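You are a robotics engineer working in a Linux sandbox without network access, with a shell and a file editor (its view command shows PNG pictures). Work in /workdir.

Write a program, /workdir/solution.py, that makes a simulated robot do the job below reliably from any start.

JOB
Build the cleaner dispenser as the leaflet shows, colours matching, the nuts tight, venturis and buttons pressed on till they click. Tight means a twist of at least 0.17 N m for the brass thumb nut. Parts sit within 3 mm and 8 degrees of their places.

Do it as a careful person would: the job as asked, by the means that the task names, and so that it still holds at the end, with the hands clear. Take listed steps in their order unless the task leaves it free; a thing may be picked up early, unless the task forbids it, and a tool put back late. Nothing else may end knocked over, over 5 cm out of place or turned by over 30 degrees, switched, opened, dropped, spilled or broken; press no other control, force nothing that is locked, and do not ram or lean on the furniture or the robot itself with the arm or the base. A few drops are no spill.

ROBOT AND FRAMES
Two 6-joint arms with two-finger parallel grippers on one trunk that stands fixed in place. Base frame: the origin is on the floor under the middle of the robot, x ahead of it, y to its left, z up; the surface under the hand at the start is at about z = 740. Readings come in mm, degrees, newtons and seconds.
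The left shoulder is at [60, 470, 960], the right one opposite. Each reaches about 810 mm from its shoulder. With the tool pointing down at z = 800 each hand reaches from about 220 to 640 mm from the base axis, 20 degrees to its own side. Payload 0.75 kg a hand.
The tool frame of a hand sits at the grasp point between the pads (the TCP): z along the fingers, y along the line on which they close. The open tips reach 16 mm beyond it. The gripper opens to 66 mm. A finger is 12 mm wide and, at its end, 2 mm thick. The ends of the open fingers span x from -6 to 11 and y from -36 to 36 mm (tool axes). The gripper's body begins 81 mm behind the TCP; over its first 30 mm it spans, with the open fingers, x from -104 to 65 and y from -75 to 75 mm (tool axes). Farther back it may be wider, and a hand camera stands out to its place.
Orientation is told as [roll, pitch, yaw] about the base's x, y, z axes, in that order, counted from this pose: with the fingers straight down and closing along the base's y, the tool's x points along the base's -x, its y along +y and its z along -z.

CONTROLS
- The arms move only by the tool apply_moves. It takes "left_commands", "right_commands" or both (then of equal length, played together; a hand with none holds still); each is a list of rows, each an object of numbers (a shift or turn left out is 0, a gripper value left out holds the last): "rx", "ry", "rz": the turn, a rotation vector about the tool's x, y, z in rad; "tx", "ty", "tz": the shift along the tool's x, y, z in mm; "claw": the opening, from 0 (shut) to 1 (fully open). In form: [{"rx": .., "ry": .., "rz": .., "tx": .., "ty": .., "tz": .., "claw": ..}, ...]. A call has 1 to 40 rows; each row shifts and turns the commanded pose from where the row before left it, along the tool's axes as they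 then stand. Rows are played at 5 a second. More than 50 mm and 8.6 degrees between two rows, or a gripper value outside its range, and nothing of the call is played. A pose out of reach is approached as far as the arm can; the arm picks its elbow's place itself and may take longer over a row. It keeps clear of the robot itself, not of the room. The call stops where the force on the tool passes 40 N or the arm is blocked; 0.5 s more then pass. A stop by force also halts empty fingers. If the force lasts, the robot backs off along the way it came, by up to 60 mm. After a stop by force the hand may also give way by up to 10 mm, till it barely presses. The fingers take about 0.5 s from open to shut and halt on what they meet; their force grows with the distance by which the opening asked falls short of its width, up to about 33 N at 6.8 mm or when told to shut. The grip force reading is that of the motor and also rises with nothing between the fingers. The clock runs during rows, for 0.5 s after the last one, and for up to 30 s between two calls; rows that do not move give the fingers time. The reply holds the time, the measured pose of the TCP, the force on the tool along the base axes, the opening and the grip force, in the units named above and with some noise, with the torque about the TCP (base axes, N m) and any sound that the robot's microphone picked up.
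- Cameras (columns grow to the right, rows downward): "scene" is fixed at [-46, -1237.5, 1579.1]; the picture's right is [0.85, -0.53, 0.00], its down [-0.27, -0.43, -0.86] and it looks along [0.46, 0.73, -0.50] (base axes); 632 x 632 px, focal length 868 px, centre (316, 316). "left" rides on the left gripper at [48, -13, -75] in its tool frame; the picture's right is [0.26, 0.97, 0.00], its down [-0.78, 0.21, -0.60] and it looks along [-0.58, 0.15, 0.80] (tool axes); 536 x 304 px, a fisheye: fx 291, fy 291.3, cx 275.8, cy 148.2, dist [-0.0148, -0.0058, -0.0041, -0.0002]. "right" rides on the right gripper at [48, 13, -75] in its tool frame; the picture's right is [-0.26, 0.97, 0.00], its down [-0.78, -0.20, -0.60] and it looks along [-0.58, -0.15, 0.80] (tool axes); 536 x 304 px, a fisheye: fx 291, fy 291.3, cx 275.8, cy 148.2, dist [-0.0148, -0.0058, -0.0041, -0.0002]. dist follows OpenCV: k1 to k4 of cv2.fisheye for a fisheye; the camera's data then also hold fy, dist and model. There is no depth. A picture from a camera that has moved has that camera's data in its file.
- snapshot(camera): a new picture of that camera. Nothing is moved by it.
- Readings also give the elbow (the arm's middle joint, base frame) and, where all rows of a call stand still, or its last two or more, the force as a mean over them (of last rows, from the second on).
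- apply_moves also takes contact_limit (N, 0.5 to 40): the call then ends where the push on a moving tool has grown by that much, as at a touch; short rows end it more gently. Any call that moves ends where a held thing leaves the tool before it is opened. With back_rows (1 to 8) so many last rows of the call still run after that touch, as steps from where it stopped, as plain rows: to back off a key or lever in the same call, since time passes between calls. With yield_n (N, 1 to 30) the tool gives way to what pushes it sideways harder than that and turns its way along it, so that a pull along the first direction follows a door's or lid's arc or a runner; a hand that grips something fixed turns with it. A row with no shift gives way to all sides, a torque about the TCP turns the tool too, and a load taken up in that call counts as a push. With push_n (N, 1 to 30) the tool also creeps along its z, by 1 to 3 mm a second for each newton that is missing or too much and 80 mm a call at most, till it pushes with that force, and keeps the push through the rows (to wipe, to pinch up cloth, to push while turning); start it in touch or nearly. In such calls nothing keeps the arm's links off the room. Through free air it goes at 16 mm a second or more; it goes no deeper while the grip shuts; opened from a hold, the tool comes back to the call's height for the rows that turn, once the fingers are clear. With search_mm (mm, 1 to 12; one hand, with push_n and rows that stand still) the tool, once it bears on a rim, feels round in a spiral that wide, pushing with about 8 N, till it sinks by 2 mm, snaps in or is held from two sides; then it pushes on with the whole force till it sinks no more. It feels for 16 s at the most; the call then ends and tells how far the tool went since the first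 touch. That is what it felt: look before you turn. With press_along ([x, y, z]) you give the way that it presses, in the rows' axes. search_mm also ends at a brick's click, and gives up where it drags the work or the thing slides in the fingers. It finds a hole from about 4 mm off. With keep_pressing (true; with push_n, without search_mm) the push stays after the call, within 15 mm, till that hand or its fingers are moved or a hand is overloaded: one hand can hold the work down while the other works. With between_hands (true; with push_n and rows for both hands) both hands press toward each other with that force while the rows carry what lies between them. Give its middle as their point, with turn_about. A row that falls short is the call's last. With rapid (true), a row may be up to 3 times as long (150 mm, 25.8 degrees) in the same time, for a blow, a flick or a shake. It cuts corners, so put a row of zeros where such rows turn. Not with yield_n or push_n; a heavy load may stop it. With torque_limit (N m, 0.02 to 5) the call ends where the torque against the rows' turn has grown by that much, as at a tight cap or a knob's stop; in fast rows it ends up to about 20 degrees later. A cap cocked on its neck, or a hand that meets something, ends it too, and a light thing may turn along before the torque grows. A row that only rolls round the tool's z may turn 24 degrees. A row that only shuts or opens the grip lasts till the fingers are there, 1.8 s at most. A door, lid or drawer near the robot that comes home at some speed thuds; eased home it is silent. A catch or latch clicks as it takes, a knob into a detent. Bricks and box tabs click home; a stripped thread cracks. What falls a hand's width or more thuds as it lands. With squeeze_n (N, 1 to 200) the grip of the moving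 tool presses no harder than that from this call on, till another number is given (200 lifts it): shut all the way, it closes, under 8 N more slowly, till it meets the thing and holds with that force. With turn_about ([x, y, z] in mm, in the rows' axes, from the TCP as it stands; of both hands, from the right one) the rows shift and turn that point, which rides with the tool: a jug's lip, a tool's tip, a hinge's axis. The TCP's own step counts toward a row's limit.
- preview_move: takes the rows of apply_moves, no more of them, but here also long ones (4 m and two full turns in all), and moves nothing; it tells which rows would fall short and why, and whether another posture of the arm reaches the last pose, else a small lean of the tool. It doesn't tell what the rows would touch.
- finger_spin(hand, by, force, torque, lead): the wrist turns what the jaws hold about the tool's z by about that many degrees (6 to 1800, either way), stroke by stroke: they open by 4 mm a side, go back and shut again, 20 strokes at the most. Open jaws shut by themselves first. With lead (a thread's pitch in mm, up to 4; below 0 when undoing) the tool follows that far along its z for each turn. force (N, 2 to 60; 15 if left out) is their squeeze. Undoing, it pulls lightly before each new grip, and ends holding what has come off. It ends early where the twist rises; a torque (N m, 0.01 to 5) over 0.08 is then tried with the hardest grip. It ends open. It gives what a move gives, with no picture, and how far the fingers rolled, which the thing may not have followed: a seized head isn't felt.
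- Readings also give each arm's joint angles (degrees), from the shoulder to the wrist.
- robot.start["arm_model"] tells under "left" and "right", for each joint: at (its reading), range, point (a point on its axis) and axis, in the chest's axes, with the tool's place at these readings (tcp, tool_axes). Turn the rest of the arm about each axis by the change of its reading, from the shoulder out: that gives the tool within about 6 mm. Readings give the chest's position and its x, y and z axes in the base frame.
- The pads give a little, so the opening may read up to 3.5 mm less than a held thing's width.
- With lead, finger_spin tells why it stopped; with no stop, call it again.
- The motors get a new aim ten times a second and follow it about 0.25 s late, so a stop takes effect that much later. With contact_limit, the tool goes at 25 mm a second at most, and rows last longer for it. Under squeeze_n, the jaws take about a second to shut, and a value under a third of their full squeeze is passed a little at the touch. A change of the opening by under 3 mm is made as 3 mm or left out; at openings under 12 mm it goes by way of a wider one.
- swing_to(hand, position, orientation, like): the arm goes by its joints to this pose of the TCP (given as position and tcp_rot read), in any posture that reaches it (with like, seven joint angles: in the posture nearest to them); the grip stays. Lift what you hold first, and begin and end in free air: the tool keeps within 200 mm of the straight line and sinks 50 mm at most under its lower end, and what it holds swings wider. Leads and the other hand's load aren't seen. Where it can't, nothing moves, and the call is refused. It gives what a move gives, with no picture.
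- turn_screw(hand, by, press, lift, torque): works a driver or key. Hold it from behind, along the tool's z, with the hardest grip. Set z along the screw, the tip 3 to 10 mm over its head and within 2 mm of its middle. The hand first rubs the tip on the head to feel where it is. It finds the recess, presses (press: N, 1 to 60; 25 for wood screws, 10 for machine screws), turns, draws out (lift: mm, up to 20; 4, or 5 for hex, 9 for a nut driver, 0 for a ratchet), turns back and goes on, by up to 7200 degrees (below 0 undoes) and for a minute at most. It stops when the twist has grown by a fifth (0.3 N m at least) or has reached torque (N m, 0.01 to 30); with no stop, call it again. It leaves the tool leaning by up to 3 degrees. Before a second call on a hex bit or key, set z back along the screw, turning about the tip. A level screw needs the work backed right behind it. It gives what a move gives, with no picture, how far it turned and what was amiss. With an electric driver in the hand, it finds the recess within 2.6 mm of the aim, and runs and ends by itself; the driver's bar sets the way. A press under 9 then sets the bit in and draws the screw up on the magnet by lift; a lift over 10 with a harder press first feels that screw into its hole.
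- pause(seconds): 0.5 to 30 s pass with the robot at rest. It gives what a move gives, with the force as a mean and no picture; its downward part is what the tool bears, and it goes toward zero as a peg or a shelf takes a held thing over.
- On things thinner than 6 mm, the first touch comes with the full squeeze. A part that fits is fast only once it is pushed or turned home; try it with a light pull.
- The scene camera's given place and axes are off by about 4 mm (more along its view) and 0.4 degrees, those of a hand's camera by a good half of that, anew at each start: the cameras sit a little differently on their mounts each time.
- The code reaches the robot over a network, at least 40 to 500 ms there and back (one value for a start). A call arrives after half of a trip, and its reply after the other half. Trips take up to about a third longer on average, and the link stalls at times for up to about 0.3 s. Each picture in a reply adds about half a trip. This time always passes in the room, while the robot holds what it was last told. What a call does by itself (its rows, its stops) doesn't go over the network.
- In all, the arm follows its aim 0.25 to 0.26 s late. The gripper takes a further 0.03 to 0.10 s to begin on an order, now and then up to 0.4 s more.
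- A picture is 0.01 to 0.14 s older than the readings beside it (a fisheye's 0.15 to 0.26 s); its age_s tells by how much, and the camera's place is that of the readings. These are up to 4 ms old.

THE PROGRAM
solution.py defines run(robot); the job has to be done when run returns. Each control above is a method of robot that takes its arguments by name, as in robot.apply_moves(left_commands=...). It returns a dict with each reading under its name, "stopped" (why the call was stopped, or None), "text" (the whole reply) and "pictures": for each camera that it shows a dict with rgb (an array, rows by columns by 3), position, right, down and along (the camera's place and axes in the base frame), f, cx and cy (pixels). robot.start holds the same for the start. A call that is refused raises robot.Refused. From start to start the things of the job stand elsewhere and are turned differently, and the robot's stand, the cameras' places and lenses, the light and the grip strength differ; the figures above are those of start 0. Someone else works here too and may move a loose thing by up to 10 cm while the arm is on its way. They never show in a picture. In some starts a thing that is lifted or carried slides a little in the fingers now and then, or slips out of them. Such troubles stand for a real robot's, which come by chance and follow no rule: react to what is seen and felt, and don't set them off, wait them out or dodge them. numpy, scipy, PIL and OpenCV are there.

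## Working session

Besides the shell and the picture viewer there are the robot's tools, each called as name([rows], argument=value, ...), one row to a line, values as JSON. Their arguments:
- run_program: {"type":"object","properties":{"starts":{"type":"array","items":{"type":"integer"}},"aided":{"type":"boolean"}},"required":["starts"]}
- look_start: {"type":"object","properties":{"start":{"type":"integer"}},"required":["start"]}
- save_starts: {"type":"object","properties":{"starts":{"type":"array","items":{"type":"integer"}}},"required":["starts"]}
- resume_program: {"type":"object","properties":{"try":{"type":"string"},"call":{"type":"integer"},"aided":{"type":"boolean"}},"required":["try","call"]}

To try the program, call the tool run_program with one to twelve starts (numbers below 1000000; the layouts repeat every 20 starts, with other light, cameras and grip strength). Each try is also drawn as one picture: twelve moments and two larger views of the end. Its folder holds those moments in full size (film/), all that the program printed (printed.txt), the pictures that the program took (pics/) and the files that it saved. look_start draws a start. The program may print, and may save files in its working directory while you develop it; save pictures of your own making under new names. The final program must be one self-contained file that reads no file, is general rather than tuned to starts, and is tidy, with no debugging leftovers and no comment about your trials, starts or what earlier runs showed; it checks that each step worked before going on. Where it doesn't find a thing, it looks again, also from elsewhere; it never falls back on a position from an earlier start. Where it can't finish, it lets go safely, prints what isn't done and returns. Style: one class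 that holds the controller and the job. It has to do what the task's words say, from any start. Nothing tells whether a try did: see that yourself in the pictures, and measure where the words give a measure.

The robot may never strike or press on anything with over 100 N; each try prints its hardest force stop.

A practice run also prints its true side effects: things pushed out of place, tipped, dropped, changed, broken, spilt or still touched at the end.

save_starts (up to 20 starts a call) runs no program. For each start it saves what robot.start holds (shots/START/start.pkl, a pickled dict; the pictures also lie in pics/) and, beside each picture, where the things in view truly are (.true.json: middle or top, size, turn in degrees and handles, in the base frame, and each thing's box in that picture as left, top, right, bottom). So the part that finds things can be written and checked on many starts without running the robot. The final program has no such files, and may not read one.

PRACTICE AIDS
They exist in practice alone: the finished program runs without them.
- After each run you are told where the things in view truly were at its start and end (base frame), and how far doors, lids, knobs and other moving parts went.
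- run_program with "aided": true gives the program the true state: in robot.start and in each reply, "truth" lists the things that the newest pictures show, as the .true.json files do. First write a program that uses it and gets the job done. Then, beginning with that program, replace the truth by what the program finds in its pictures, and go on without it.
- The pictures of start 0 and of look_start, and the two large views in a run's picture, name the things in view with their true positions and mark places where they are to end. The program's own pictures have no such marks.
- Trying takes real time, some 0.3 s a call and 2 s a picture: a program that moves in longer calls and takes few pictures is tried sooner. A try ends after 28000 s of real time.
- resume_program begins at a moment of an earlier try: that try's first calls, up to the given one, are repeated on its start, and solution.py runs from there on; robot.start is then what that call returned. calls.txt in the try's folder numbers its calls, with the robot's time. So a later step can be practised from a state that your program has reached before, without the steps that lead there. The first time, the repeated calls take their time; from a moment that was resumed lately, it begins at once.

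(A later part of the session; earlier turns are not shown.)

```bash
cd /workdir; cat src/a_geom.py src/b_parts.py
```

```text
from itertools import combinations, product
from types import SimpleNamespace

import cv2
import numpy as np
from scipy.spatial import cKDTree
from scipy.spatial.transform import Rotation

TABLE = 740.0
UP = np.array([0.0, 0.0, 1.0])
FINGERS_DOWN = np.diag([-1.0, 1.0, -1.0])
PICTURE_NOISE = [0.12, 0.12, 0.12, 0.06, 0.06, 0.06]


# ---------------------------------------------------------------- poses

def turn(vector):
    return cv2.Rodrigues(np.asarray(vector, float))[0]


def turn_vector(rotation):
    return Rotation.from_matrix(rotation).as_rotvec()


def about_z(degrees):
    return turn(UP * np.radians(degrees))


def pose(rotation, position):
    result = np.eye(4)
    result[:3, :3], result[:3, 3] = rotation, position
    return result


def shift(x, y, z):
    return pose(np.eye(3), [x, y, z])


def standing(x, y, yaw, z=TABLE):
    return pose(about_z(yaw), [x, y, z])


def inverse(frame):
    return pose(frame[:3, :3].T, -frame[:3, :3].T @ frame[:3, 3])


def carry(frame, points):
    return np.asarray(points, float) @ frame[:3, :3].T + frame[:3, 3]


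def twist_pose(twist):
    """The pose of a small shift (mm) and turn (rad)."""
    return pose(turn(twist[3:]), twist[:3])


def pose_twist(frame):
    return np.r_[frame[:3, 3], turn_vector(frame[:3, :3])]


def adjoint(frame):
    """Takes a twist from a frame's own axes and origin to those of its parent."""
    rotation = frame[:3, :3]
    result = np.kron(np.eye(2), rotation)
    result[:3, 3:] = np.cross(frame[:3, 3], rotation.T).T
    return result


def tool_axes(angles):
    return Rotation.from_euler("xyz", angles, degrees=True).as_matrix() @ FINGERS_DOWN


def unit(vector):
    vector = np.asarray(vector, float)
    return vector / (np.linalg.norm(vector, axis=-1, keepdims=True) + 1e-12)


def heading(vector):
    return float(np.degrees(np.arctan2(vector[1], vector[0])))


def wrap(degrees, period=360.0):
    return (degrees + period / 2) % period - period / 2


def angle_between(a, b):
    return float(np.degrees(np.arccos(np.clip(unit(a) @ unit(b), -1, 1))))


def variances(spread):
    """The covariance of a twist whose parts are unsure by so many mm and degrees."""
    return np.diag(np.r_[spread[:3], np.radians(spread[3:])] ** 2)


def on_table(points):
    return (points[..., 0] > 190) & (points[..., 0] < 770) & (points[..., 1] > -650) & (points[..., 1] < 450)


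# ---------------------------------------------------------------- the parts, in mm, standing on z = 0

COLOURS = {
    "table": (112, 134, 148), "steel": (142, 134, 120), "wall": (95, 90, 85), "stud": (190, 185, 175),
    "grey": (66, 64, 62), "hole": (20, 20, 20), "black": (50, 47, 45), "white": (200, 192, 180),
    "brass": (160, 112, 35), "red": (172, 48, 38), "blue": (48, 82, 150), "green": (52, 120, 60),
    "yellow": (205, 155, 30), "purple": (105, 48, 135), "orange": (200, 85, 28), "wire": (150, 148, 142),
    "port": (95, 88, 80)}
HUES = {"red": -29, "orange": 0, "yellow": 21, "green": 112, "blue": -175, "purple": -111}
CHANNELS = [(-68.0, "red", "yellow"), (0.0, "blue", "purple"), (68.0, "green", "orange")]
STUDS = (-110.0, 110.0)
VALVE_ROW, LABEL_ROW, VENTURI_ROW = 47.0, -69.9, -8.9
PLATE_TOP, VALVE_TOP = 9.0, 41.0


def block(colour, x, y, z, drawn=True):
    return np.mean([x, y, z], 1), np.ptp([x, y, z], axis=1) / 2, (0, 0, 0), colour, drawn


def rod(colour, radius, span, at=(0, 0), axis=2, drawn=True):
    return (np.insert(np.array(at, float), axis, np.mean(span)), np.insert([radius * 1.0] * 2, axis, np.ptp(span) / 2),
            np.arange(3) != axis, colour, drawn)


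def spot(colour, radius, z, at=(0, 0), layer=1):
    return rod(colour, radius, (z, z + 0.02 * layer), at)


def paint_of(colour):
    """The group of colours that a picture tells apart."""
    return "yellow" if colour == "brass" else colour if colour in HUES else "plain"


def skin_of(centre, half, across, gap):
    """Points on the surface of a piece, about a gap apart."""
    lines = [np.linspace(-1, 1, int(2 * size / gap) + 2) for size in half]
    if not across.any():
        points = np.array(list(product(*lines)))
        return centre + half * points[np.abs(points).max(1) == 1]
    axis = int(np.argmin(across))
    ring = np.linspace(0, 2 * np.pi, max(12, int(6 * half[axis - 1] / gap)), endpoint=False)
    levels = [(1, level) for level in lines[axis]] + [(0.5, -1), (0.5, 1)]
    return centre + half * np.vstack([np.insert(size * np.c_[np.cos(ring), np.sin(ring)], axis, level, 1) for size, level in levels])


def make_solid(pieces):
    centre, half, across, names, drawn = (np.array(column) for column in zip(*pieces))
    low, high = (centre - half).min(0), (centre + half).max(0)
    across = across.astype(bool)
    shapes = list(zip(centre, half, across))
    skins = [skin_of(*shape, 8 if shape[1][:2].min() > 50 else 4) if shape[1].min() > 0.2 else np.empty((0, 3)) for shape in shapes]
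    return SimpleNamespace(centre=centre, half=half, across=across, round=across.any(1), radius=(half * across).max(1),
                           colour=np.array([COLOURS[name] for name in names], float), drawn=drawn,
                           low=low, high=high, middle=(low + high) / 2, extent=np.linalg.norm(high - low) / 2,
                           hulls=[(paint_of(name), skin_of(*shape, 45)) for name, shape in zip(names, shapes)],
                           skin=np.vstack(skins))


def chassis_pieces():
    pieces = [block("steel", (-135, 135), (-83, 87), (6, PLATE_TOP), False),
              block("wall", (-135, 135), (84.5, 87), (PLATE_TOP, 30), False),
              rod("grey", 7.9, (-135.5, 110), (VALVE_ROW, 19), 0), rod("brass", 11, (-151, -135.5), (VALVE_ROW, 19), 0)]
    for x, colour, _ in CHANNELS:
        at = (x, VALVE_ROW)
        pieces += [rod("grey", 19, (PLATE_TOP, VALVE_TOP), at), spot(colour, 18.5, VALVE_TOP, at),
                   spot("grey", 14.6, VALVE_TOP, at, 2), spot("hole", 12.5, VALVE_TOP, at, 3),
                   block(colour, (x - 28.65, x + 28.65), (LABEL_ROW - 9, LABEL_ROW + 9), (PLATE_TOP, PLATE_TOP + 0.05))]
        for (y, gap), side in product(((11.2, 7.6), (-28.7, 6.7)), (-1, 1)):
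            pieces.append(block("black", (x + side * gap, x + side * (gap + 3)), (y - 3.25, y + 3.25), (PLATE_TOP, 24)))
    for x in STUDS:
        pieces += [rod("grey", 8.7, (PLATE_TOP, VALVE_TOP), (x, VALVE_ROW)), rod("stud", 2.95, (VALVE_TOP, 60), (x, VALVE_ROW))]
    return pieces


def pieces_of(kind, colour):
    return chassis_pieces() if kind == "chassis" else {
        "venturi": [block(colour, (-9.9, 9.9), (-15.8, 15.8), (0.7, 20)), rod(colour, 8.45, (20, 32)), spot("port", 4.3, 32),
                    rod(colour, 6.95, (15.8, 33.5), (0, 10.5), 1), rod(colour, 5.8, (-47, -15.8), (0, 10.5), 1)],
        "tip": [rod(colour, 3.9, (0, 12)), rod(colour, 7.5, (12.2, 22)), rod(colour, 3.9, (22, 31))],
        "piston": [rod(colour, 12, (0.5, 18.5)), rod(colour, 4.8, (18.5, 59.3))],
        "seated piston": [spot(colour, 11.5, 21.1), rod(colour, 4.8, (21.1, 59.3))],
        "cover": [block(colour, (-125.8, 125.8), (-25.9, 25.9), (0, 14.5))]
                 + [spot("hole", 5.5, 14.5, (x, 0)) for x, _, _ in CHANNELS] + [spot("hole", 3.45, 14.5, (x, 0)) for x in STUDS],
        "nut": [rod(colour, 6.5, (0, 4), drawn=False), rod(colour, 12, (4, 13.6)), spot("hole", 3.4, 13.6)],
        "spring": [rod(colour, 8.2, (0, 21.5))],
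        "button": [rod(colour, 15, (0.5, 8)), rod(colour, 15.35, (8, 16.6))],
        "rack": [block(colour, (-60, 60), (-18, 18), (0, 15))]}[kind]


def lying(degrees, axis, height):
    return pose(turn(np.eye(3)[axis] * np.radians(degrees)), height * UP)


def make_things(first_slot):
    valves = [colour for _, colour, _ in CHANNELS]
    stock = {"chassis": ["steel"], "rack": ["black"], "cover": ["black"], "venturi": ["white"] * 3, "piston": valves,
             "tip": [tip for _, _, tip in CHANNELS], "nut": ["brass"] * 2, "spring": ["wire"] * 3, "button": valves}
    things = [SimpleNamespace(kind=kind, colour=colour, solid=make_solid(pieces_of(kind, colour)), holder=None, frame=None,
                              last=None, fitted=False) for kind, colours in stock.items() for colour in colours]
    for number, thing in enumerate(things):
        thing.slot = first_slot + 6 * number
    return things


ROUND_KINDS = ("tip", "piston", "nut", "spring", "button")
TUMBLED = {
    "venturi": [lying(90, 1, 10), lying(-90, 1, 10)], "tip": [lying(90, 1, 7.5)], "piston": [lying(90, 1, 12)],
    "spring": [lying(90, 1, 8.2)], "button": [lying(90, 1, 15.3), lying(180, 1, 17.5)],
    "nut": [lying(90, 1, 12), lying(180, 1, 14)]}


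def table_spread(thing, frame):
    """How unsure the pose of a thing is that has just been found, or let go, on the table."""
    if frame[2, 2] > 0.9:
        return [3, 3, 1 if thing.kind == "tip" else 0.15, 0.1, 0.1, 0.1 if thing.kind in ROUND_KINDS else 5]
    return [3, 3, 1.5, 7, 7, 8]


FINGER_CONTOUR = [(16.92, 19.7, -25), (8.64, 0.37, 17.6), (-1.35, 0, 16.55), (-21.53, 5.54, -40)]
FINGER_HULLS = [
    FINGER_CONTOUR + [(-25, 7, -60), (19.6, 26, -40), (19.6, 5, -39), (10, 12, -70)],
    [(x, y, z) for y in (5, 25) for x, z in ((20, -39), (26, -42), (29.5, -48), (29, -54), (21, -60), (19, -80), (0, -80))]]


# How high each part sits on the chassis, and how high it is when it first meets what takes it.
SEATS = {"venturi": (8, 23.5), "tip": (29, 40), "piston": (20, 41), "cover": (31.3, 70), "nut": (46, 63),
         "spring": (46.3, 79.5), "button": (68, 79.5)}
TRIAL_SHIFTS = [(0, 0), (0, 0), (0, -0.9), (0, 0.9), (1.3, 0), (-1.3, 0), (0, -1.7), (0, 1.7)]
PRESSING_FORCES = (10, 17, 23, 28, 32, 42)
LEFT_HAND_KINDS = ("venturi", "tip", "rack", "piston")
BUILD_PLACE = (295, -80)
DRAG_FORCE = 6.0
```

```bash
cd /workdir; cat src/c_vision.py
```

```text
# ---------------------------------------------------------------- cameras

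def make_view(picture):
    """A picture with its lens, ready for measuring."""
    rgb = np.asarray(picture["rgb"], np.float32)
    axes = np.array([picture["right"], picture["down"], picture["along"]], float).T
    view = SimpleNamespace(
        rgb=cv2.GaussianBlur(rgb, (0, 0), 0.6), size=np.array(rgb.shape[1::-1]), dist=picture.get("dist"),
        focal=np.array([picture["f"], picture.get("fy", picture["f"])], float),
        centre=np.array([picture["cx"], picture["cy"]], float) - 0.5,
        read=pose(Rotation.from_matrix(axes).as_matrix(), picture["position"]),
        hidden=np.zeros(rgb.shape[:2], bool), balance=np.zeros(3))
    return view


def distort(view, angle):
    return angle * (1 + sum(k * angle ** (2 * i + 2) for i, k in enumerate(view.dist)))


def project(view, points):
    points = np.asarray(points, float)
    if view.dist is None:
        return points[..., :2] / np.maximum(points[..., 2:], 1e-6) * view.focal + view.centre
    radius = np.hypot(points[..., 0], points[..., 1]) + 1e-9
    angle = np.minimum(np.arctan2(radius, points[..., 2]), 1.5)
    return points[..., :2] * (distort(view, angle) / radius)[..., None] * view.focal + view.centre


def sight_lines(view, pixels):
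    flat = (np.asarray(pixels, float) - view.centre) / view.focal
    radius = np.hypot(flat[..., 0], flat[..., 1]) + 1e-9
    angles = np.linspace(0, 1.5, 600)
    angle = np.arctan(radius) if view.dist is None else np.interp(radius, distort(view, angles), angles)
    return np.concatenate([flat * (np.sin(angle) / radius)[..., None], np.cos(angle)[..., None]], -1)


def is_shown(view, pixels, border=3):
    inside = np.all((pixels >= border) & (pixels <= view.size - 1 - border), -1)
    at = np.clip(np.round(pixels).astype(int), 0, view.size - 1)
    return inside & ~view.hidden[at[..., 1], at[..., 0]]


def colours_at(image, pixels):
    grid = pixels.reshape(len(pixels), -1, 2).astype(np.float32)
    found = cv2.remap(image, grid, None, cv2.INTER_LINEAR, borderMode=cv2.BORDER_REPLICATE)
    return found.reshape(pixels.shape[:-1] + (3,))


def tone(rgb):
    """Log brightness and two log colour contrasts, which shade hardly changes."""
    rgb = np.maximum(rgb, 0)
    level = rgb.mean(-1, keepdims=True)
    red, green, blue = np.moveaxis(np.log(rgb + 0.15 * level + 6), -1, 0)
    return np.stack([np.log(level[..., 0] + 8), (red - blue) * 0.707, (2 * green - red - blue) * 0.408], -1)


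# ---------------------------------------------------------------- solids

def cast(solid, origin, lines):
    """Where lines from one point first meet a solid: distance, piece and normal."""
    offset = (origin - solid.centre)[None]
    reciprocal = 1 / np.where(np.abs(lines) < 1e-9, 1e-9, lines)[:, None]
    middle, spread = -offset * reciprocal, solid.half[None] * np.abs(reciprocal)
    enter, leave = middle - spread, middle + spread
    enter = np.where(solid.across[None], -np.inf, enter)
    leave = np.where(solid.across[None], np.inf, leave)
    face = enter.argmax(2)
    near, far = enter.max(2), leave.min(2)
    a = lines ** 2 @ solid.across.T + 1e-12
    b = lines @ (offset[0] * solid.across).T
    c = (offset[0] ** 2 * solid.across).sum(1) - solid.radius ** 2
    root = np.sqrt(np.maximum(b * b - a * c, 0))
    on_barrel = solid.round & ((-b - root) / a > near)
    near = np.where(on_barrel, (-b - root) / a, near)
    far = np.where(solid.round, np.minimum(far, (-b + root) / a), far)
    near = np.where((near < far) & (near > 0), near, np.inf)
    piece = near.argmin(1)
    each = np.arange(len(lines))
    distance = near[each, piece]
    radial = (origin + np.minimum(distance, 1e5)[:, None] * lines - solid.centre[piece]) * solid.across[piece]
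    flat = -np.eye(3)[face[each, piece]] * np.sign(lines)
    barrel = on_barrel[each, piece]
    return distance, piece * 4 + np.where(barrel, 3, face[each, piece]), np.where(barrel[:, None], unit(radial), flat)


def outline(solid, origin, step):
    """Points on a solid's edges and contours as seen from a point, an angle of step apart."""
    pieces, spots, tangents = [], [], []
    eye = np.eye(3)
    for index in np.flatnonzero(solid.drawn):
        half, gap = solid.half[index], step * np.linalg.norm(origin - solid.centre[index])
        toward = origin - solid.centre[index]
        lines = []
        if solid.round[index]:
            axis = int(np.argmin(solid.across[index]))
            first, second, radius = (axis + 1) % 3, (axis + 2) % 3, solid.radius[index]
            angles = np.linspace(0, 2 * np.pi, max(8, int(2 * np.pi * radius / gap)), endpoint=False)[:, None]
            for end in (1, -1) if half[axis] > 0.2 else (1 if toward[axis] > 0 else -1,):
                spots.append(np.cos(angles) * eye[first] + np.sin(angles) * eye[second] + end * eye[axis])
                tangents.append(np.cos(angles) * eye[second] - np.sin(angles) * eye[first])
                pieces.append(np.full(len(angles), index))
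            away = np.hypot(toward[first], toward[second])
            if away > radius:
                for side in (1, -1):
                    angle = np.arctan2(toward[second], toward[first]) + side * np.arccos(radius / away)
                    lines.append((np.cos(angle) * eye[first] + np.sin(angle) * eye[second], axis))
        else:
            for axis in range(3):
                first, second = (axis + 1) % 3, (axis + 2) % 3
                for a, b in ((1, 1), (1, -1), (-1, 1), (-1, -1)):
                    facing = a * toward[first] > half[first] or b * toward[second] > half[second]
                    if facing and (half[2] > 0.2 or axis == 2 or (a if first == 2 else b) > 0):
                        lines.append((a * eye[first] + b * eye[second], axis))
        for base, axis in lines:
            count = int(2 * half[axis] / gap + 0.5)
            along = (np.arange(count)[:, None] + 0.5) / max(count, 1) * 2 - 1
            spots.append(base + along * eye[axis])
            tangents.append(np.tile(eye[axis], (count, 1)))
            pieces.append(np.full(count, index))
    return np.concatenate(pieces), np.concatenate(spots), np.concatenate(tangents)


def render(view, bodies, pixels, up):
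    """What the pixels should show, given solids and their poses in the camera's frame."""
    lines = sight_lines(view, pixels)
    depth = np.full(len(lines), np.inf)
    label = np.full(len(lines), -1)
    colour = np.tile(np.array(COLOURS["table"], float), (len(lines), 1))
    for number, (solid, frame) in enumerate(bodies):
        middle = carry(frame, solid.middle)
        near = np.flatnonzero(middle @ middle - np.maximum(lines @ middle, 0) ** 2 < solid.extent ** 2)
        if len(near):
            distance, face, normal = cast(solid, inverse(frame)[:3, 3], lines[near] @ frame[:3, :3])
            front = distance < depth[near]
            light = 0.72 + 0.28 * normal[front] @ (up @ frame[:3, :3])
            near = near[front]
            depth[near], label[near] = distance[front], number * 1000 + face[front]
            colour[near] = solid.colour[face[front] // 4] * light[:, None]
    return depth, label, colour


def edge_points(view, bodies, chosen, up, spacing):
    """The visible edge points of the chosen bodies, with the colours due on their two sides."""
    rows = []
    for number in chosen:
        solid, frame = bodies[number]
        piece, spot, tangent = outline(solid, inverse(frame)[:3, 3], spacing / view.focal[0])
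        point = carry(frame, solid.centre[piece] + spot * solid.half[piece])
        rows.append(np.c_[point, tangent @ frame[:3, :3].T, number * 250 + piece, spot])
    rows = np.vstack(rows)
    rows = rows[(rows[:, 2] > 5) & is_shown(view, project(view, rows[:, :3]))]
    point, pixel = rows[:, :3], project(view, rows[:, :3])
    along = project(view, point + 0.05 * rows[:, 3:6]) - pixel
    normal = unit(along)[:, ::-1] * [1, -1]
    probes = pixel[:, None] + normal[:, None] * np.array([-2.0, -0.2, 0.2, 2.0])[:, None]
    depth, label, colour = render(view, bodies, probes.reshape(-1, 2), up)
    depth, label, colour = depth.reshape(-1, 4), label.reshape(-1, 4), colour.reshape(-1, 4, 3)
    distance = np.linalg.norm(point, axis=1)
    own = (label[:, 1:3] // 4 == rows[:, 6:7]) & (np.abs(depth[:, 1:3] - distance[:, None]) < 3 + 0.02 * distance[:, None])
    due = tone(colour[:, [0, 3]])
    contrast = np.linalg.norm((due[:, 1] - due[:, 0]) * [1, 2, 2], axis=1)
    clean = np.abs(tone(colour[:, 1:3]) - due).max((1, 2)) < 0.2 + 0.15 * contrast
    keep = own.any(1) & (label[:, 1] != label[:, 2]) & (contrast > 0.2) & clean
    return SimpleNamespace(point=point[keep], pixel=pixel[keep], normal=normal[keep], due=due[keep],
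                           step=unit(colour[keep, 3] - colour[keep, 0]), open=label[keep][:, [0, 3]] < 0,
                           piece=rows[keep, 6].astype(int), spot=rows[keep, 7:])


def edge_likeness(view, edges, before, after):
    """How well (0 to 1) the tones found on both sides of each edge point fit those that are due."""
    due, open_side = edges.due[:, None], edges.open[:, None]
    found = np.stack([before, after], 2) - view.balance
    slack = 0.11 + 0.22 * np.linalg.norm(due[..., 1:], axis=-1)
    slack = slack + 0.1 * np.linalg.norm(due[:, :, 0, 1:] - due[:, :, 1, 1:], axis=-1)[..., None]
    hue = np.exp(-0.5 * ((found[..., 1:] - due[..., 1:]) ** 2).sum(-1) / slack ** 2)
    hue = np.where(open_side, 0.3 + 0.7 * hue, hue).prod(-1)
    jump, due_jump = found[:, :, 1] - found[:, :, 0], due[:, :, 1] - due[:, :, 0]
    bright = np.exp(-0.5 * ((jump[..., 0] - due_jump[..., 0]) / (0.3 + 0.45 * np.abs(due_jump[..., 0]))) ** 2)
    weights = np.array([1.0, 4.0, 4.0])
    share = (jump * due_jump) @ weights / (due_jump ** 2 @ weights)
    return hue * bright * np.clip(share * 3, 0, 1)


def best_shifts(view, edges, reach, count):
    """The shifts of the whole outline in the picture that fit best."""
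    stride = 2 if reach < 45 else 3
    line = np.arange(-(int(reach) // stride), int(reach) // stride + 1) * stride
    grid = np.stack(np.meshgrid(line, line), -1).reshape(-1, 2)
    some = slice(None, None, max(1, len(edges.point) // 140))
    edges = SimpleNamespace(**{name: values[some] for name, values in vars(edges).items()})
    places = edges.pixel[:, None] + grid
    tones = tone(view.rgb).astype(np.float32)
    sides = [colours_at(tones, places + side * edges.normal[:, None]) for side in (-2.5, 2.5)]
    likeness = np.where(is_shown(view, places), edge_likeness(view, edges, *sides), 0.1)
    score = likeness.mean(0) * (1 - 0.25 * (grid ** 2).sum(1) / reach ** 2)
    found = []
    for _ in range(count):
        best = grid[score.argmax()]
        if found and score.max() < 0.7 * found[0][1]:
            break
        found.append((best, score.max()))
        score[np.linalg.norm(grid - best, axis=1) < 7] = -1
    return [best for best, _ in found]


def edge_candidates(view, edges, reach):
    """Along each edge point's normal: where the picture has edges, and how well each fits."""
    offsets = np.arange(-reach - 2, reach + 2.1, 0.5)
    places = edges.pixel[:, None] + edges.normal[:, None] * offsets[:, None]
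    aside = edges.normal[:, None, ::-1] * [1, -1]
    profile = sum(colours_at(view.rgb, places + k * aside) for k in (-1, 0, 1)) / 3
    level = (profile * edges.step[:, None]).sum(-1)
    slope = level[:, 2:] - level[:, :-2]
    left, mid, right = slope[:, 2:-4], slope[:, 3:-3], slope[:, 4:-2]
    peak = (mid > left) & (mid >= right) & (mid > 1.2) & is_shown(view, places[:, 4:-4])
    where = offsets[4:-4] + 0.25 * (left - right) / np.minimum(left + right - 2 * mid, -1e-6) * peak
    tones = tone(profile)
    return where, edge_likeness(view, edges, tones[:, :-8], tones[:, 8:]) * peak


def pixel_jacobian(view, points):
    """How pixels move with a twist of the points in the camera's frame."""
    base = project(view, points)
    by_shift = np.stack([(project(view, points + 0.01 * axis) - base) / 0.01 for axis in np.eye(3)], -1)
    return np.concatenate([by_shift, np.cross(points[:, None], by_shift)], -1)


def settle_outline(view, edges_at, prior, twist):
    """Draws an outline onto the picture's edges, from a first twist."""
    weight_of_prior = np.linalg.inv(prior)
    for reach, widths in ((8, (4, 3, 2.2, 1.6)), (5, (2.2, 1.5, 1.1)), (3, (1.2, 0.9, 0.7, 0.7))):
        edges = edges_at(twist_pose(twist))
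        if len(edges.point) < 8:
            return None
        where, likeness = edge_candidates(view, edges, reach)
        slopes = np.einsum("ni,nij->nj", edges.normal, pixel_jacobian(view, edges.point))
        change = np.zeros(6)
        for width in widths:
            miss = where - (slopes @ change)[:, None]
            share = likeness * np.exp(-0.5 * (miss / width) ** 2)
            total = share.sum(1)
            trust = total / (total + 0.1)
            scale = 1 / (max(width, 0.8) ** 2 * max(1.0, np.sqrt(trust.sum() / 12)))
            miss = (share * miss).sum(1) / (total + 1e-9)
            information = scale * slopes.T @ (slopes * trust[:, None])
            pull = scale * slopes.T @ (trust * miss)
            last = np.linalg.solve(information + weight_of_prior, pull - weight_of_prior @ (twist + change))
            change = change + last
        twist = pose_twist(twist_pose(change) @ twist_pose(twist))
    return SimpleNamespace(twist=twist, information=information, pull=pull - information @ last,
                           quality=float(trust.mean()), support=float(trust.sum()), edges=edges, trust=trust,
                           miss=miss + slopes @ (change - last), surprise=float(twist @ weight_of_prior @ twist))


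def fit_outline(view, edges_at, prior, tries=2):
    """Finds the twist (camera frame) that lays an outline on the picture; None if it is out of sight."""
    edges = edges_at(np.eye(4))
    if len(edges.point) < 8:
        return None
    slopes = pixel_jacobian(view, edges.point)
    mean = slopes.mean(0)
    spread = mean @ prior @ mean.T
    reach = min(3 * np.sqrt(np.linalg.eigvalsh(spread)[1]), 75)
    starts = [np.zeros(2)] if reach < 6 else best_shifts(view, edges, reach, tries)
    gain = prior @ mean.T @ np.linalg.inv(spread + np.eye(2))
    results = [settle_outline(view, edges_at, prior, gain @ start) for start in starts]
    results = [result for result in results if result is not None]
    return max(results, key=lambda r: r.quality * r.support ** 0.25 * np.exp(-r.surprise / 200), default=None)


def fit(view, bodies, chosen, up, prior, tries=2):
    """Fits the chosen bodies as one rigid group, the others hiding what they hide."""
    def edges_at(move):
        moved = [(solid, move @ frame if k in chosen else frame) for k, (solid, frame) in enumerate(bodies)]
        return edge_points(view, moved, chosen, up, 4.0)
    return fit_outline(view, edges_at, prior, tries)


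def paints_in(view):
    """For each group of colours, the pixels that show it."""
    tones = tone(view.rgb) - view.balance
    warmth, greenness = tones[..., 1] - 0.02, tones[..., 2] - 0.02
    hue = np.degrees(np.arctan2(greenness, warmth))
    nearest = np.abs(wrap(hue[..., None] - list(HUES.values()))).argmin(-1)
    strength = np.hypot(warmth, greenness)
    paints = {name: (nearest == k) & (strength > (0.42 if name == "blue" else 0.3)) for k, name in enumerate(HUES)}
    plain = (strength < 0.2) & (warmth > -0.11)
    wire = cv2.morphologyEx(plain.astype(np.uint8), cv2.MORPH_CLOSE, np.ones((5, 5), np.uint8)) > 0
    return dict(paints, brass=paints["yellow"], steel=plain, wire=wire,
                white=plain & (tones[..., 0] > 4.5), black=plain & (tones[..., 0] < 4.62))


def silhouette(view, solid, frame, paint=None):
    """The pixels that a solid covers, or those of its pieces of one paint."""
    mask = np.zeros(view.hidden.shape, np.uint8)
    for own, hull in solid.hulls:
        points = carry(frame, hull)
        points = points[points[:, 2] > 5]
        if paint in (None, own) and len(points):
            cv2.fillConvexPoly(mask, cv2.convexHull(np.round(project(view, points) * 4).astype(np.int32)), 1, shift=2)
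    return mask


def grown(mask, pixels):
    return cv2.dilate(mask.astype(np.uint8), np.ones((2 * pixels + 1,) * 2, np.uint8)) > 0


def blobs_in(mask, least):
    """Each patch of a mask, as its own mask and its middle."""
    opened = cv2.morphologyEx(mask.astype(np.uint8), cv2.MORPH_OPEN, np.ones((2, 2), np.uint8))
    count, labels, stats, middles = cv2.connectedComponentsWithStats(opened)
    return [(labels == k, middles[k]) for k in range(1, count) if stats[k, cv2.CC_STAT_AREA] >= least]


def best_overlap(evidence, mask):
    """The shift that lays a mask on the most evidence, and how much that is."""
    left, top, width, height = cv2.boundingRect(mask)
    if not width:
        return np.zeros(2), 0.0
    slack = max(width, height) // 3 + 2
    window = np.pad(evidence, slack)[top:top + height + 2 * slack, left:left + width + 2 * slack]
    _, most, _, at = cv2.minMaxLoc(cv2.matchTemplate(window, np.float32(mask[top:top + height, left:left + width]), cv2.TM_CCORR))
    return np.array(at, float) - slack, most


def finger_points(points, side, opening):
    points = np.array(points, float)
    points[..., 1] = side * (points[..., 1] + opening / 2)
    return points


def finger_edges(view, tool, opening, contour=None):
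    """The fingers' own contour, for a pose of the tool in the camera's frame."""
    contour = np.array(FINGER_CONTOUR if contour is None else contour)
    points, normals = [], []
    for side in (-1, 1):
        corners = carry(tool, finger_points(contour, side, opening))
        for start, end, count in zip(corners, corners[1:], (22, 7, 22)):
            line = start + np.linspace(0.06, 0.94, count)[:, None] * (end - start)
            along = unit(project(view, line + 0.01 * (end - start)) - project(view, line))
            points.append(line)
            normals.append(along[:, ::-1] * [-side, side])
    points, normals = np.vstack(points), np.vstack(normals)
    count = len(points)
    due = tone(np.array([COLOURS["black"], COLOURS["table"]], float))
    return SimpleNamespace(point=points, pixel=project(view, points), normal=normals, due=np.tile(due, (count, 1, 1)),
                           step=np.full((count, 3), 0.577), open=np.tile([False, True], (count, 1)),
                           piece=np.zeros(count, int), spot=np.zeros((count, 3)))


def finger_mask(view, tool, opening):
    mask = np.zeros(view.hidden.shape, np.uint8)
    for side in (-1, 1):
        for hull in FINGER_HULLS:
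            corners = carry(tool, finger_points(hull, side, opening))
            between = corners[:, None, None] + np.linspace(0, 0.5, 4)[:, None] * (corners[None] - corners[:, None])[:, :, None]
            cv2.fillConvexPoly(mask, cv2.convexHull(np.round(project(view, between.reshape(-1, 3))).astype(np.int32)), 1)
    return grown(mask, 2)
```

```bash
cd /workdir; cat src/d_arm.py src/d_grasp.py src/e_core.py
```

```text
# ---------------------------------------------------------------- arms

JOINTS = [0, 1, 3, 4, 5, 6]
STIFFNESS = np.array([43.0, 265.0, 227.0, 10.0, 37.0, 10.4])
FRICTION = np.radians([0.24, 0.8, 0.5, 0.12, 0.15, 0.38])
LEAST_STEP = np.radians([0.04, 0.05, 0.08, 0.1, 0.1, 0.15])
WRIST = 200.0
REACH = 597.0
FULL_OPENING = 66.0
CALIBRATION_VIEWS = [(300, 5, 0, 0), (240, 10, 35, 0), (220, 25, -15, 35), (200, 15, 25, -45), (190, 30, 40, 0)]
OFFSETS, STAND, MOUNT, PLAY = (slice(k, k + 6) for k in (0, 6, 12, 18))
ARM_DOUBT = np.r_[np.radians([1.5, 1.5, 2, 2.5, 2.5, 2.5]), [1.0] * 3, [0.002] * 3,
                  [1.5, 1.5, 2.5], [0.005] * 3, [0.5] * 3, [0.002] * 3]


def read_pose(reply, hand):
    return pose(tool_axes(reply[hand + "_tcp_rot"]), reply[hand + "_position"])


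def make_arm(start, hand, slot):
    model = start["arm_model"][hand]
    chest = np.array([0.0, 0.0, round(start["chest position"][2])])
    points = np.array(model["point"])[JOINTS] + chest
    tool = pose(Rotation.from_matrix(np.transpose(model["tool_axes"])).as_matrix(), model["tcp"] + chest)
    mount = inverse(read_pose(start, hand)) @ make_view(start["pictures"][hand]).read
    home = np.radians(model["at"])[JOINTS]
    return SimpleNamespace(
        hand=hand, side=1 if hand == "left" else -1, slot=slot, home=home, limits=np.radians(model["range"])[JOINTS],
        points=points, axes=unit(np.array(model["axis"])[JOINTS]), home_tool=tool, shoulder=points[1],
        mount=mount, offsets=np.zeros(6), stand=np.eye(4), play=np.eye(4),
        angles=home, aim=home, opening=FULL_OPENING, held=None, grasp=None, balance=np.zeros(3),
        lag=np.radians([0, 0.5, 0.1, 0, 0, 0]), friction=FRICTION.copy())


def links(arm, angles):
    """The tool's pose, and each joint's axis and a point on it."""
    frame, axes, points = np.eye(4), np.empty((6, 3)), np.empty((6, 3))
    for k in range(6):
        axes[k], points[k] = frame[:3, :3] @ arm.axes[k], carry(frame, arm.points[k])
        rotation = turn(arm.axes[k] * (angles[k] - arm.home[k]))
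        frame = frame @ pose(rotation, arm.points[k] - rotation @ arm.points[k])
    return frame @ arm.home_tool, axes, points


def solve_angles(arm, tool, angles):
    for _ in range(40):
        frame, axes, points = links(arm, angles)
        miss = np.r_[tool[:3, 3] - frame[:3, 3], 300 * turn_vector(tool[:3, :3] @ frame[:3, :3].T)]
        if np.linalg.norm(miss) < 0.003:
            break
        slopes = np.vstack([np.cross(axes, frame[:3, 3] - points).T, 300 * axes.T])
        step = np.linalg.solve(slopes.T @ slopes + 4 * np.eye(6), slopes.T @ miss)
        angles = angles + step * min(1, 0.3 / np.abs(step).max())
    return angles


def joint_sag(arm, angles, force=(0, 0, 0)):
    """How far each joint's aim must lead it to bear the arm and to exert a force at the fingers."""
    tool, axes, points = links(arm, angles)
    loads = [(2, 7.85 * UP, (points[1] + 2 * points[2]) / 3), (3, 7.26 * UP, (points[2] + points[4]) / 2),
             (6, 9.32 * UP, points[5] + tool[:3, :3] @ [-8, 0, -25]), (6, force, carry(tool, [3, 0, 12]))]
    torque = sum((np.arange(6) < count) * (axes * np.cross(place - points, load)).sum(1) for count, load, place in loads)
    return torque / 1000 / STIFFNESS


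def wrist_of(tool):
    return tool[:3, 3] - WRIST * tool[:3, 2]


def stretch(arm, tool):
    return float(np.linalg.norm(wrist_of(tool) - arm.shoulder))


def bearing(arm, point):
    return heading(np.asarray(point)[:2] - arm.shoulder[:2])


def leaning(azimuth, tilt):
    """The tool's axes with the fingers down, leaning by tilt toward azimuth and closing across it."""
    return about_z(azimuth) @ turn([0, -np.radians(tilt), 0]) @ FINGERS_DOWN


def drawn_in(arm, tool):
    """The pose shifted toward the shoulder, if it is out of reach."""
    outward = wrist_of(tool) - arm.shoulder
    return shift(*-unit(outward) * max(0.0, np.linalg.norm(outward) - REACH - 3)) @ tool


def between(start, end, step, degrees):
    """Poses from start to end, the wrist going straight."""
    rotation = turn_vector(end[:3, :3] @ start[:3, :3].T)
    length = max(np.linalg.norm(end[:3, 3] - start[:3, 3]) / step, np.degrees(np.linalg.norm(rotation)) / degrees)
    path = []
    for share in np.linspace(0, 1, int(length) + 2)[1:]:
        axes = turn(rotation * share) @ start[:3, :3]
        path.append(pose(axes, (1 - share) * wrist_of(start) + share * wrist_of(end) + WRIST * axes[:, 2]))
    return path


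def rows_between(start, end):
    step = pose_twist(inverse(start) @ end)
    count = int(max(np.linalg.norm(step[:3]) / 49, np.degrees(np.linalg.norm(step[3:])) / 8.4)) + 1
    return [dict(zip(("tx", "ty", "tz", "rx", "ry", "rz"),
                     map(float, np.r_[turn(-step[3:] * k / count) @ step[:3], step[3:]] / count))) for k in range(count)]


def sense_of(travel):
    """Which way each joint slides; 0 where it should stay."""
    return np.sign(travel) * np.clip(np.abs(travel) / LEAST_STEP - 1, 0, 1)


def aim_for(arm, angles, sense, force=(0, 0, 0)):
    return angles + joint_sag(arm, angles, force) + arm.lag + arm.friction * sense


def pressing_aim(arm, angles, force):
    """The aim with which the fingers press down with a force, over and above the joints' friction."""
    load = joint_sag(arm, angles, -1.1 * force * UP) - joint_sag(arm, angles)
    return aim_for(arm, angles, np.clip(load / arm.friction, -1, 1)) + load


def raised(arm, tool, height, at):
    """A pose higher up, leaning out about a point of the tool, so that no joint sticks on the way down."""
    point = carry(tool, at)
    lean = turn(about_z(bearing(arm, point)) @ [0, -np.radians(0.13 * height), 0])
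    return pose(lean, point + height * UP - lean @ point) @ tool


def viewpoint(arm, point, distance, tilt=0.0, swerve=0.0, spin=0.0, sight=26.0):
    """A tool pose within reach from which the camera sees a point between the open fingers."""
    line = np.array([-np.sin(np.radians(sight)), 0, np.cos(np.radians(sight))])
    for lean in np.arange(tilt, 50, 2.5):
        axes = leaning(bearing(arm, point) + swerve, lean) @ about_z(spin)
        tool = pose(axes, point - axes @ (distance * line + arm.mount[:3, 3] * [1, 0, 1]))
        if stretch(arm, tool) <= REACH - 5:
            break
    return drawn_in(arm, tool)


def upright_angles(arm, tool):
    """A first guess of the joints for a pose, elbow up and wrist unwound."""
    azimuth = bearing(arm, wrist_of(tool))
    return np.radians([-arm.side * azimuth, 20, 65, 0, 80, arm.side * wrap(heading(tool[:3, 1]) - 90 - azimuth)])


# ---------------------------------------------------------------- grasps

PAD = np.array([3.6, 0.0, 12.0])
ANY_WAY = range(0, 360, 15)
ENDWAYS = [*range(-40, 41, 10), *range(140, 221, 10)]
# Where the fingers close on a part: axis, lowest height of the tips, width, azimuths, whether the faces are flat, and a cost.
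GRIPS = {
    "chassis": [((x, VALVE_ROW), 20, 38, ENDWAYS, False, abs(x) / 2) for x, _, _ in CHANNELS],
    "venturi": [((0, 0), 6, 20, (90, 270), True, 0), ((0, 0), 21.5, 17, ANY_WAY, False, 3)],
    "tip": [((0, 0), 13.3, 15, ANY_WAY, False, 0)], "piston": [((0, 0), 36, 9.6, ANY_WAY, False, 0)],
    "cover": [((0, 0), 2.5, 52, (0, 180), True, 0)], "nut": [((0, 0), 4, 24, ANY_WAY, False, 0)],
    "spring": [((0, 0), 8, 16.4, ANY_WAY, False, 0)], "button": [((0, 0), 6, 30.7, ANY_WAY, False, 0)]}
# Where the fingertips press on a part: height, opening and azimuths.
PRESS_POINTS = {"venturi": (20, 21.5, (0, 180)), "button": (17.5, 10, ANY_WAY)}
FINGERTIP = np.array([3.6, 0.0, 17.2])
HAND_BOXES = np.array([[(-35, -75, -220), (35, 75, -81)], [(-104, -28, -130), (0, 28, -81)], [(33, -30, -100), (66, 30, -67)]], float)
HAND_CORNERS = np.array([corner for box in HAND_BOXES for corner in product(*box.T)])


def grasps_of(kind):
    """Every pose of the tool on a part that is worth trying."""
    pad = PAD * [kind != "nut", 1, 1]
    for (at, low, width, azimuths, flat, cost), tilt in product(GRIPS[kind], range(0, 61, 4)):
        for azimuth in azimuths:
            axes = leaning(azimuth, tilt)
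            point = np.r_[at, low - ((FINGER_CONTOUR[1:3] - pad) @ axes[2]).min()]
            yield SimpleNamespace(frame=pose(axes, point - axes @ pad), point=point, width=width, flat=flat, tilt=tilt, cost=cost)


def room_for(width):
    return min(width + 13, FULL_OPENING)


def hand_gap(points, opening):
    """How near points in the tool's frame come to the hand."""
    x, y, depth = points[:, 0], np.abs(points[:, 1]) - opening / 2, 17.3 - points[:, 2]
    finger = np.max([-depth, -y, 0.92 * (y - 2.5 - 0.43 * depth), y - 27, 0.94 * (-x - 1.5 - 0.357 * depth),
                     x - 8.8 - 0.2 * depth - 8 * (depth > 55), np.abs(x) - 30], 0)
    boxes = np.maximum(HAND_BOXES[:, :1] - points, points - HAND_BOXES[:, 1:]).max(2)
    return min(finger.min(), boxes.min())


def box_gap(points, solid):
    """How far points in a solid's frame lie outside the box around it."""
    return np.linalg.norm(np.maximum(np.maximum(solid.low - points, points - solid.high), 0), axis=-1).min()


def lowest_point(tool, opening):
    tips = [finger_points(FINGER_CONTOUR, side, opening) for side in (-1, 1)]
    return carry(tool, np.vstack(tips + [HAND_CORNERS]))[:, 2].min()


def strain(arm, tool):
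    """How awkward a pose is for an arm; infinite if it is out of reach."""
    twisted = abs(wrap(heading(tool[:3, 1]) - 90 - bearing(arm, wrist_of(tool))))
    tilt = angle_between(tool[:3, 2], -UP)
    if stretch(arm, tool) > REACH - 4 or twisted > 130 or tilt > 62:
        return np.inf
    return (tilt / 15) ** 2 + (twisted / 50) ** 2 + max(0.0, stretch(arm, tool) - REACH + 14) / 10


def hover_over(tool):
    return shift(0, 0, 16) @ tool @ shift(0, 0, -26)


def alike(thing, frame):
    """The poses in which a thing looks as it does in this one."""
    turns = ANY_WAY if thing.kind in ROUND_KINDS else (0, 180) if thing.kind == "cover" else (0,)
    return [frame @ pose(about_z(degrees), [0, 0, 0]) for degrees in turns]


def levelled(frame, height=TABLE):
    return standing(*frame[:2, 3], heading(frame[:3, 0]), height)


class Assembler:
    """Drives both arms, keeps track of the parts and builds the dispenser."""

    def __init__(self, robot):
        self.robot = robot
        self.arms = [make_arm(robot.start, hand, 24 * k) for k, hand in enumerate(("left", "right"))]
        self.left, self.right = self.arms
        self.things = make_things(2 * len(ARM_DOUBT))
        self.chassis, self.rack, self.cover = self.things[:3]
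        self.doubt = np.diag(np.r_[ARM_DOUBT, ARM_DOUBT, np.zeros(6 * len(self.things))] ** 2)
        self.heard = ""
        self.upset = False
        self.take_readings(robot.start)

    # ------------------------------------------------------------ moving

    def call(self, control, **arguments):
        try:
            reply = getattr(self.robot, control)(**arguments)
        except self.robot.Refused as refusal:
            raise RuntimeError(f"{control} was refused: {refusal}") from refusal
        self.heard += reply["text"]
        self.take_readings(reply)
        return reply

    def take_readings(self, reply):
        for arm in self.arms:
            if arm.hand + "_position" in reply:
                near = np.radians(reply[arm.hand + "_joint angles"])[JOINTS]
                self.note_angles(arm, solve_angles(arm, read_pose(reply, arm.hand), near))
                arm.opening = reply[arm.hand + "_gripper_width"]

    def note_angles(self, arm, angles):
        """What was learnt about the arm's play holds less, the farther the arm has gone since."""
        kept = np.exp(-max(0.0, np.linalg.norm((angles - arm.angles) * [1, 0.6, 0.4, 0.5, 0.5, 0.4]) - 0.002) / 0.5)
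        play = np.arange(len(self.doubt))[arm.slot:][PLAY]
        self.doubt[play] *= kept
        self.doubt[:, play] *= kept
        self.doubt[play, play] += (1 - kept ** 2) * ARM_DOUBT[PLAY] ** 2
        arm.play, arm.angles = twist_pose(kept * pose_twist(arm.play)), angles

    def tool(self, arm):
        """Where the tool truly is."""
        return arm.stand @ links(arm, arm.angles + arm.offsets)[0] @ arm.play

    def angles_for(self, arm, tool, near):
        goal = drawn_in(arm, inverse(arm.stand) @ tool @ inverse(arm.play))
        return solve_angles(arm, goal, near + arm.offsets) - arm.offsets

    def swing(self, arm, aim, wait=True):
        """Gives the joints an aim outright, which is more exact than rows are."""
        frame = links(arm, aim)[0]
        angles = Rotation.from_matrix(frame[:3, :3] @ FINGERS_DOWN).as_euler("xyz", degrees=True)
        stopped = self.call("swing_to", hand=arm.hand, position=frame[:3, 3].tolist(), orientation=angles.tolist(),
                            like=np.insert(np.degrees(aim), 2, 0).tolist())["stopped"]
        if wait:
            self.call("pause", seconds=0.5)
        arm.aim = arm.angles if stopped else aim
        return stopped

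    def play_aims(self, arm, aims, rest=1, opening=None, **options):
        """Plays joint aims as rows. Tells why the call stopped, or None."""
        frames = [links(arm, aim)[0] for aim in [arm.aim] + aims]
        rows = [row for start, end in zip(frames, frames[1:]) for row in rows_between(start, end)]
        rows += [{"tx": 0.0} for _ in range(rest)]
        if opening is not None:
            rows[0]["claw"] = float(np.clip(opening / FULL_OPENING, 0, 1))
        for first in range(0, len(rows), 40):
            reply = self.call("apply_moves", **{arm.hand + "_commands": rows[first:first + 40]}, **options)
            if reply["stopped"] or "out of reach" in reply["text"]:
                arm.aim = arm.angles
                return reply["stopped"] or "out of reach"
        arm.aim = aims[-1] if aims else arm.aim
        return None

    def glide(self, arm, *waypoints, step=30.0, force=(0, 0, 0), **options):
        """Takes the tool through true poses, leading each joint by its sag, its friction and the force to exert."""
        corners, angles, aims = (self.tool(arm),) + waypoints, arm.angles, []
        paths = [between(start, end, step, 7.0) for start, end in zip(corners, corners[1:])]
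        paths[-1][-1:] = between(([corners[-2]] + paths[-1])[-2], corners[-1], step / 3, 2.5)
        for path in paths:
            steps = [angles]
            for tool in path:
                steps.append(self.angles_for(arm, tool, steps[-1]))
            for k, angles in enumerate(steps):
                sense = sense_of(steps[min(k + 2, len(path))] - steps[max(0, min(k - 1, len(path) - 3))])
                aims.append(aim_for(arm, angles, sense, force) if k else aim_for(arm, angles, 0.7 * sense))
        return self.play_aims(arm, aims, **options)

    def settle(self, arm, goal, learning=0.0):
        """Goes a short way to a true pose; in free air, the lag of the joints is learnt from what is missed."""
        before, angles = arm.angles, self.angles_for(arm, goal, arm.angles)
        stopped = self.swing(arm, aim_for(arm, angles, sense_of(angles - before)))
        if not stopped and np.abs(angles - arm.angles).max() < np.radians(3):
            slid = np.sign(arm.angles - before) * (np.abs(arm.angles - before) > LEAST_STEP)
            lead = arm.aim - aim_for(arm, arm.angles, slid)
            unexplained = learning * (lead - np.clip(lead, -arm.friction, arm.friction) * (slid == 0))
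            arm.lag = arm.lag + 0.9 * unexplained
            arm.friction = np.clip(arm.friction + 0.1 * unexplained * slid, 0.6 * FRICTION, 1.6 * FRICTION)
        return stopped

    def miss(self, arm, goal, at):
        return carry(goal, at) - carry(self.tool(arm), at)

    def lead_in(self, arm, goal, at):
        """The pose from which every joint slides to the goal."""
        angles = self.angles_for(arm, raised(arm, goal, 10, at), upright_angles(arm, goal)) + np.radians([0.4, 0, 0, 0.45, 0, 0.6])
        return arm.stand @ links(arm, angles + arm.offsets)[0] @ arm.play

    def align(self, arm, goal, at, within):
        """Comes down to a pose again and again, till a point of the tool is where it should be."""
        for attempt in range(6):
            start = self.lead_in(arm, goal, at)
            if np.linalg.norm(self.miss(arm, start, at)) > 16:
                self.insist(self.glide(arm, start))
            else:
                angles = self.angles_for(arm, start, arm.angles)
                self.insist(self.swing(arm, aim_for(arm, angles, sense_of(angles - arm.angles)), wait=False))
            self.insist(self.settle(arm, goal, learning=0.5))
            if np.linalg.norm(self.miss(arm, goal, at) * [1, 1, 0.5]) <= within * (1 + 0.15 * attempt):
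                break

    def relax(self, arm):
        """Takes all push off the tool."""
        self.swing(arm, aim_for(arm, arm.angles, 0))

    def set_fingers(self, arm, opening, **options):
        return self.play_aims(arm, [], rest=4, opening=opening, **options)
```

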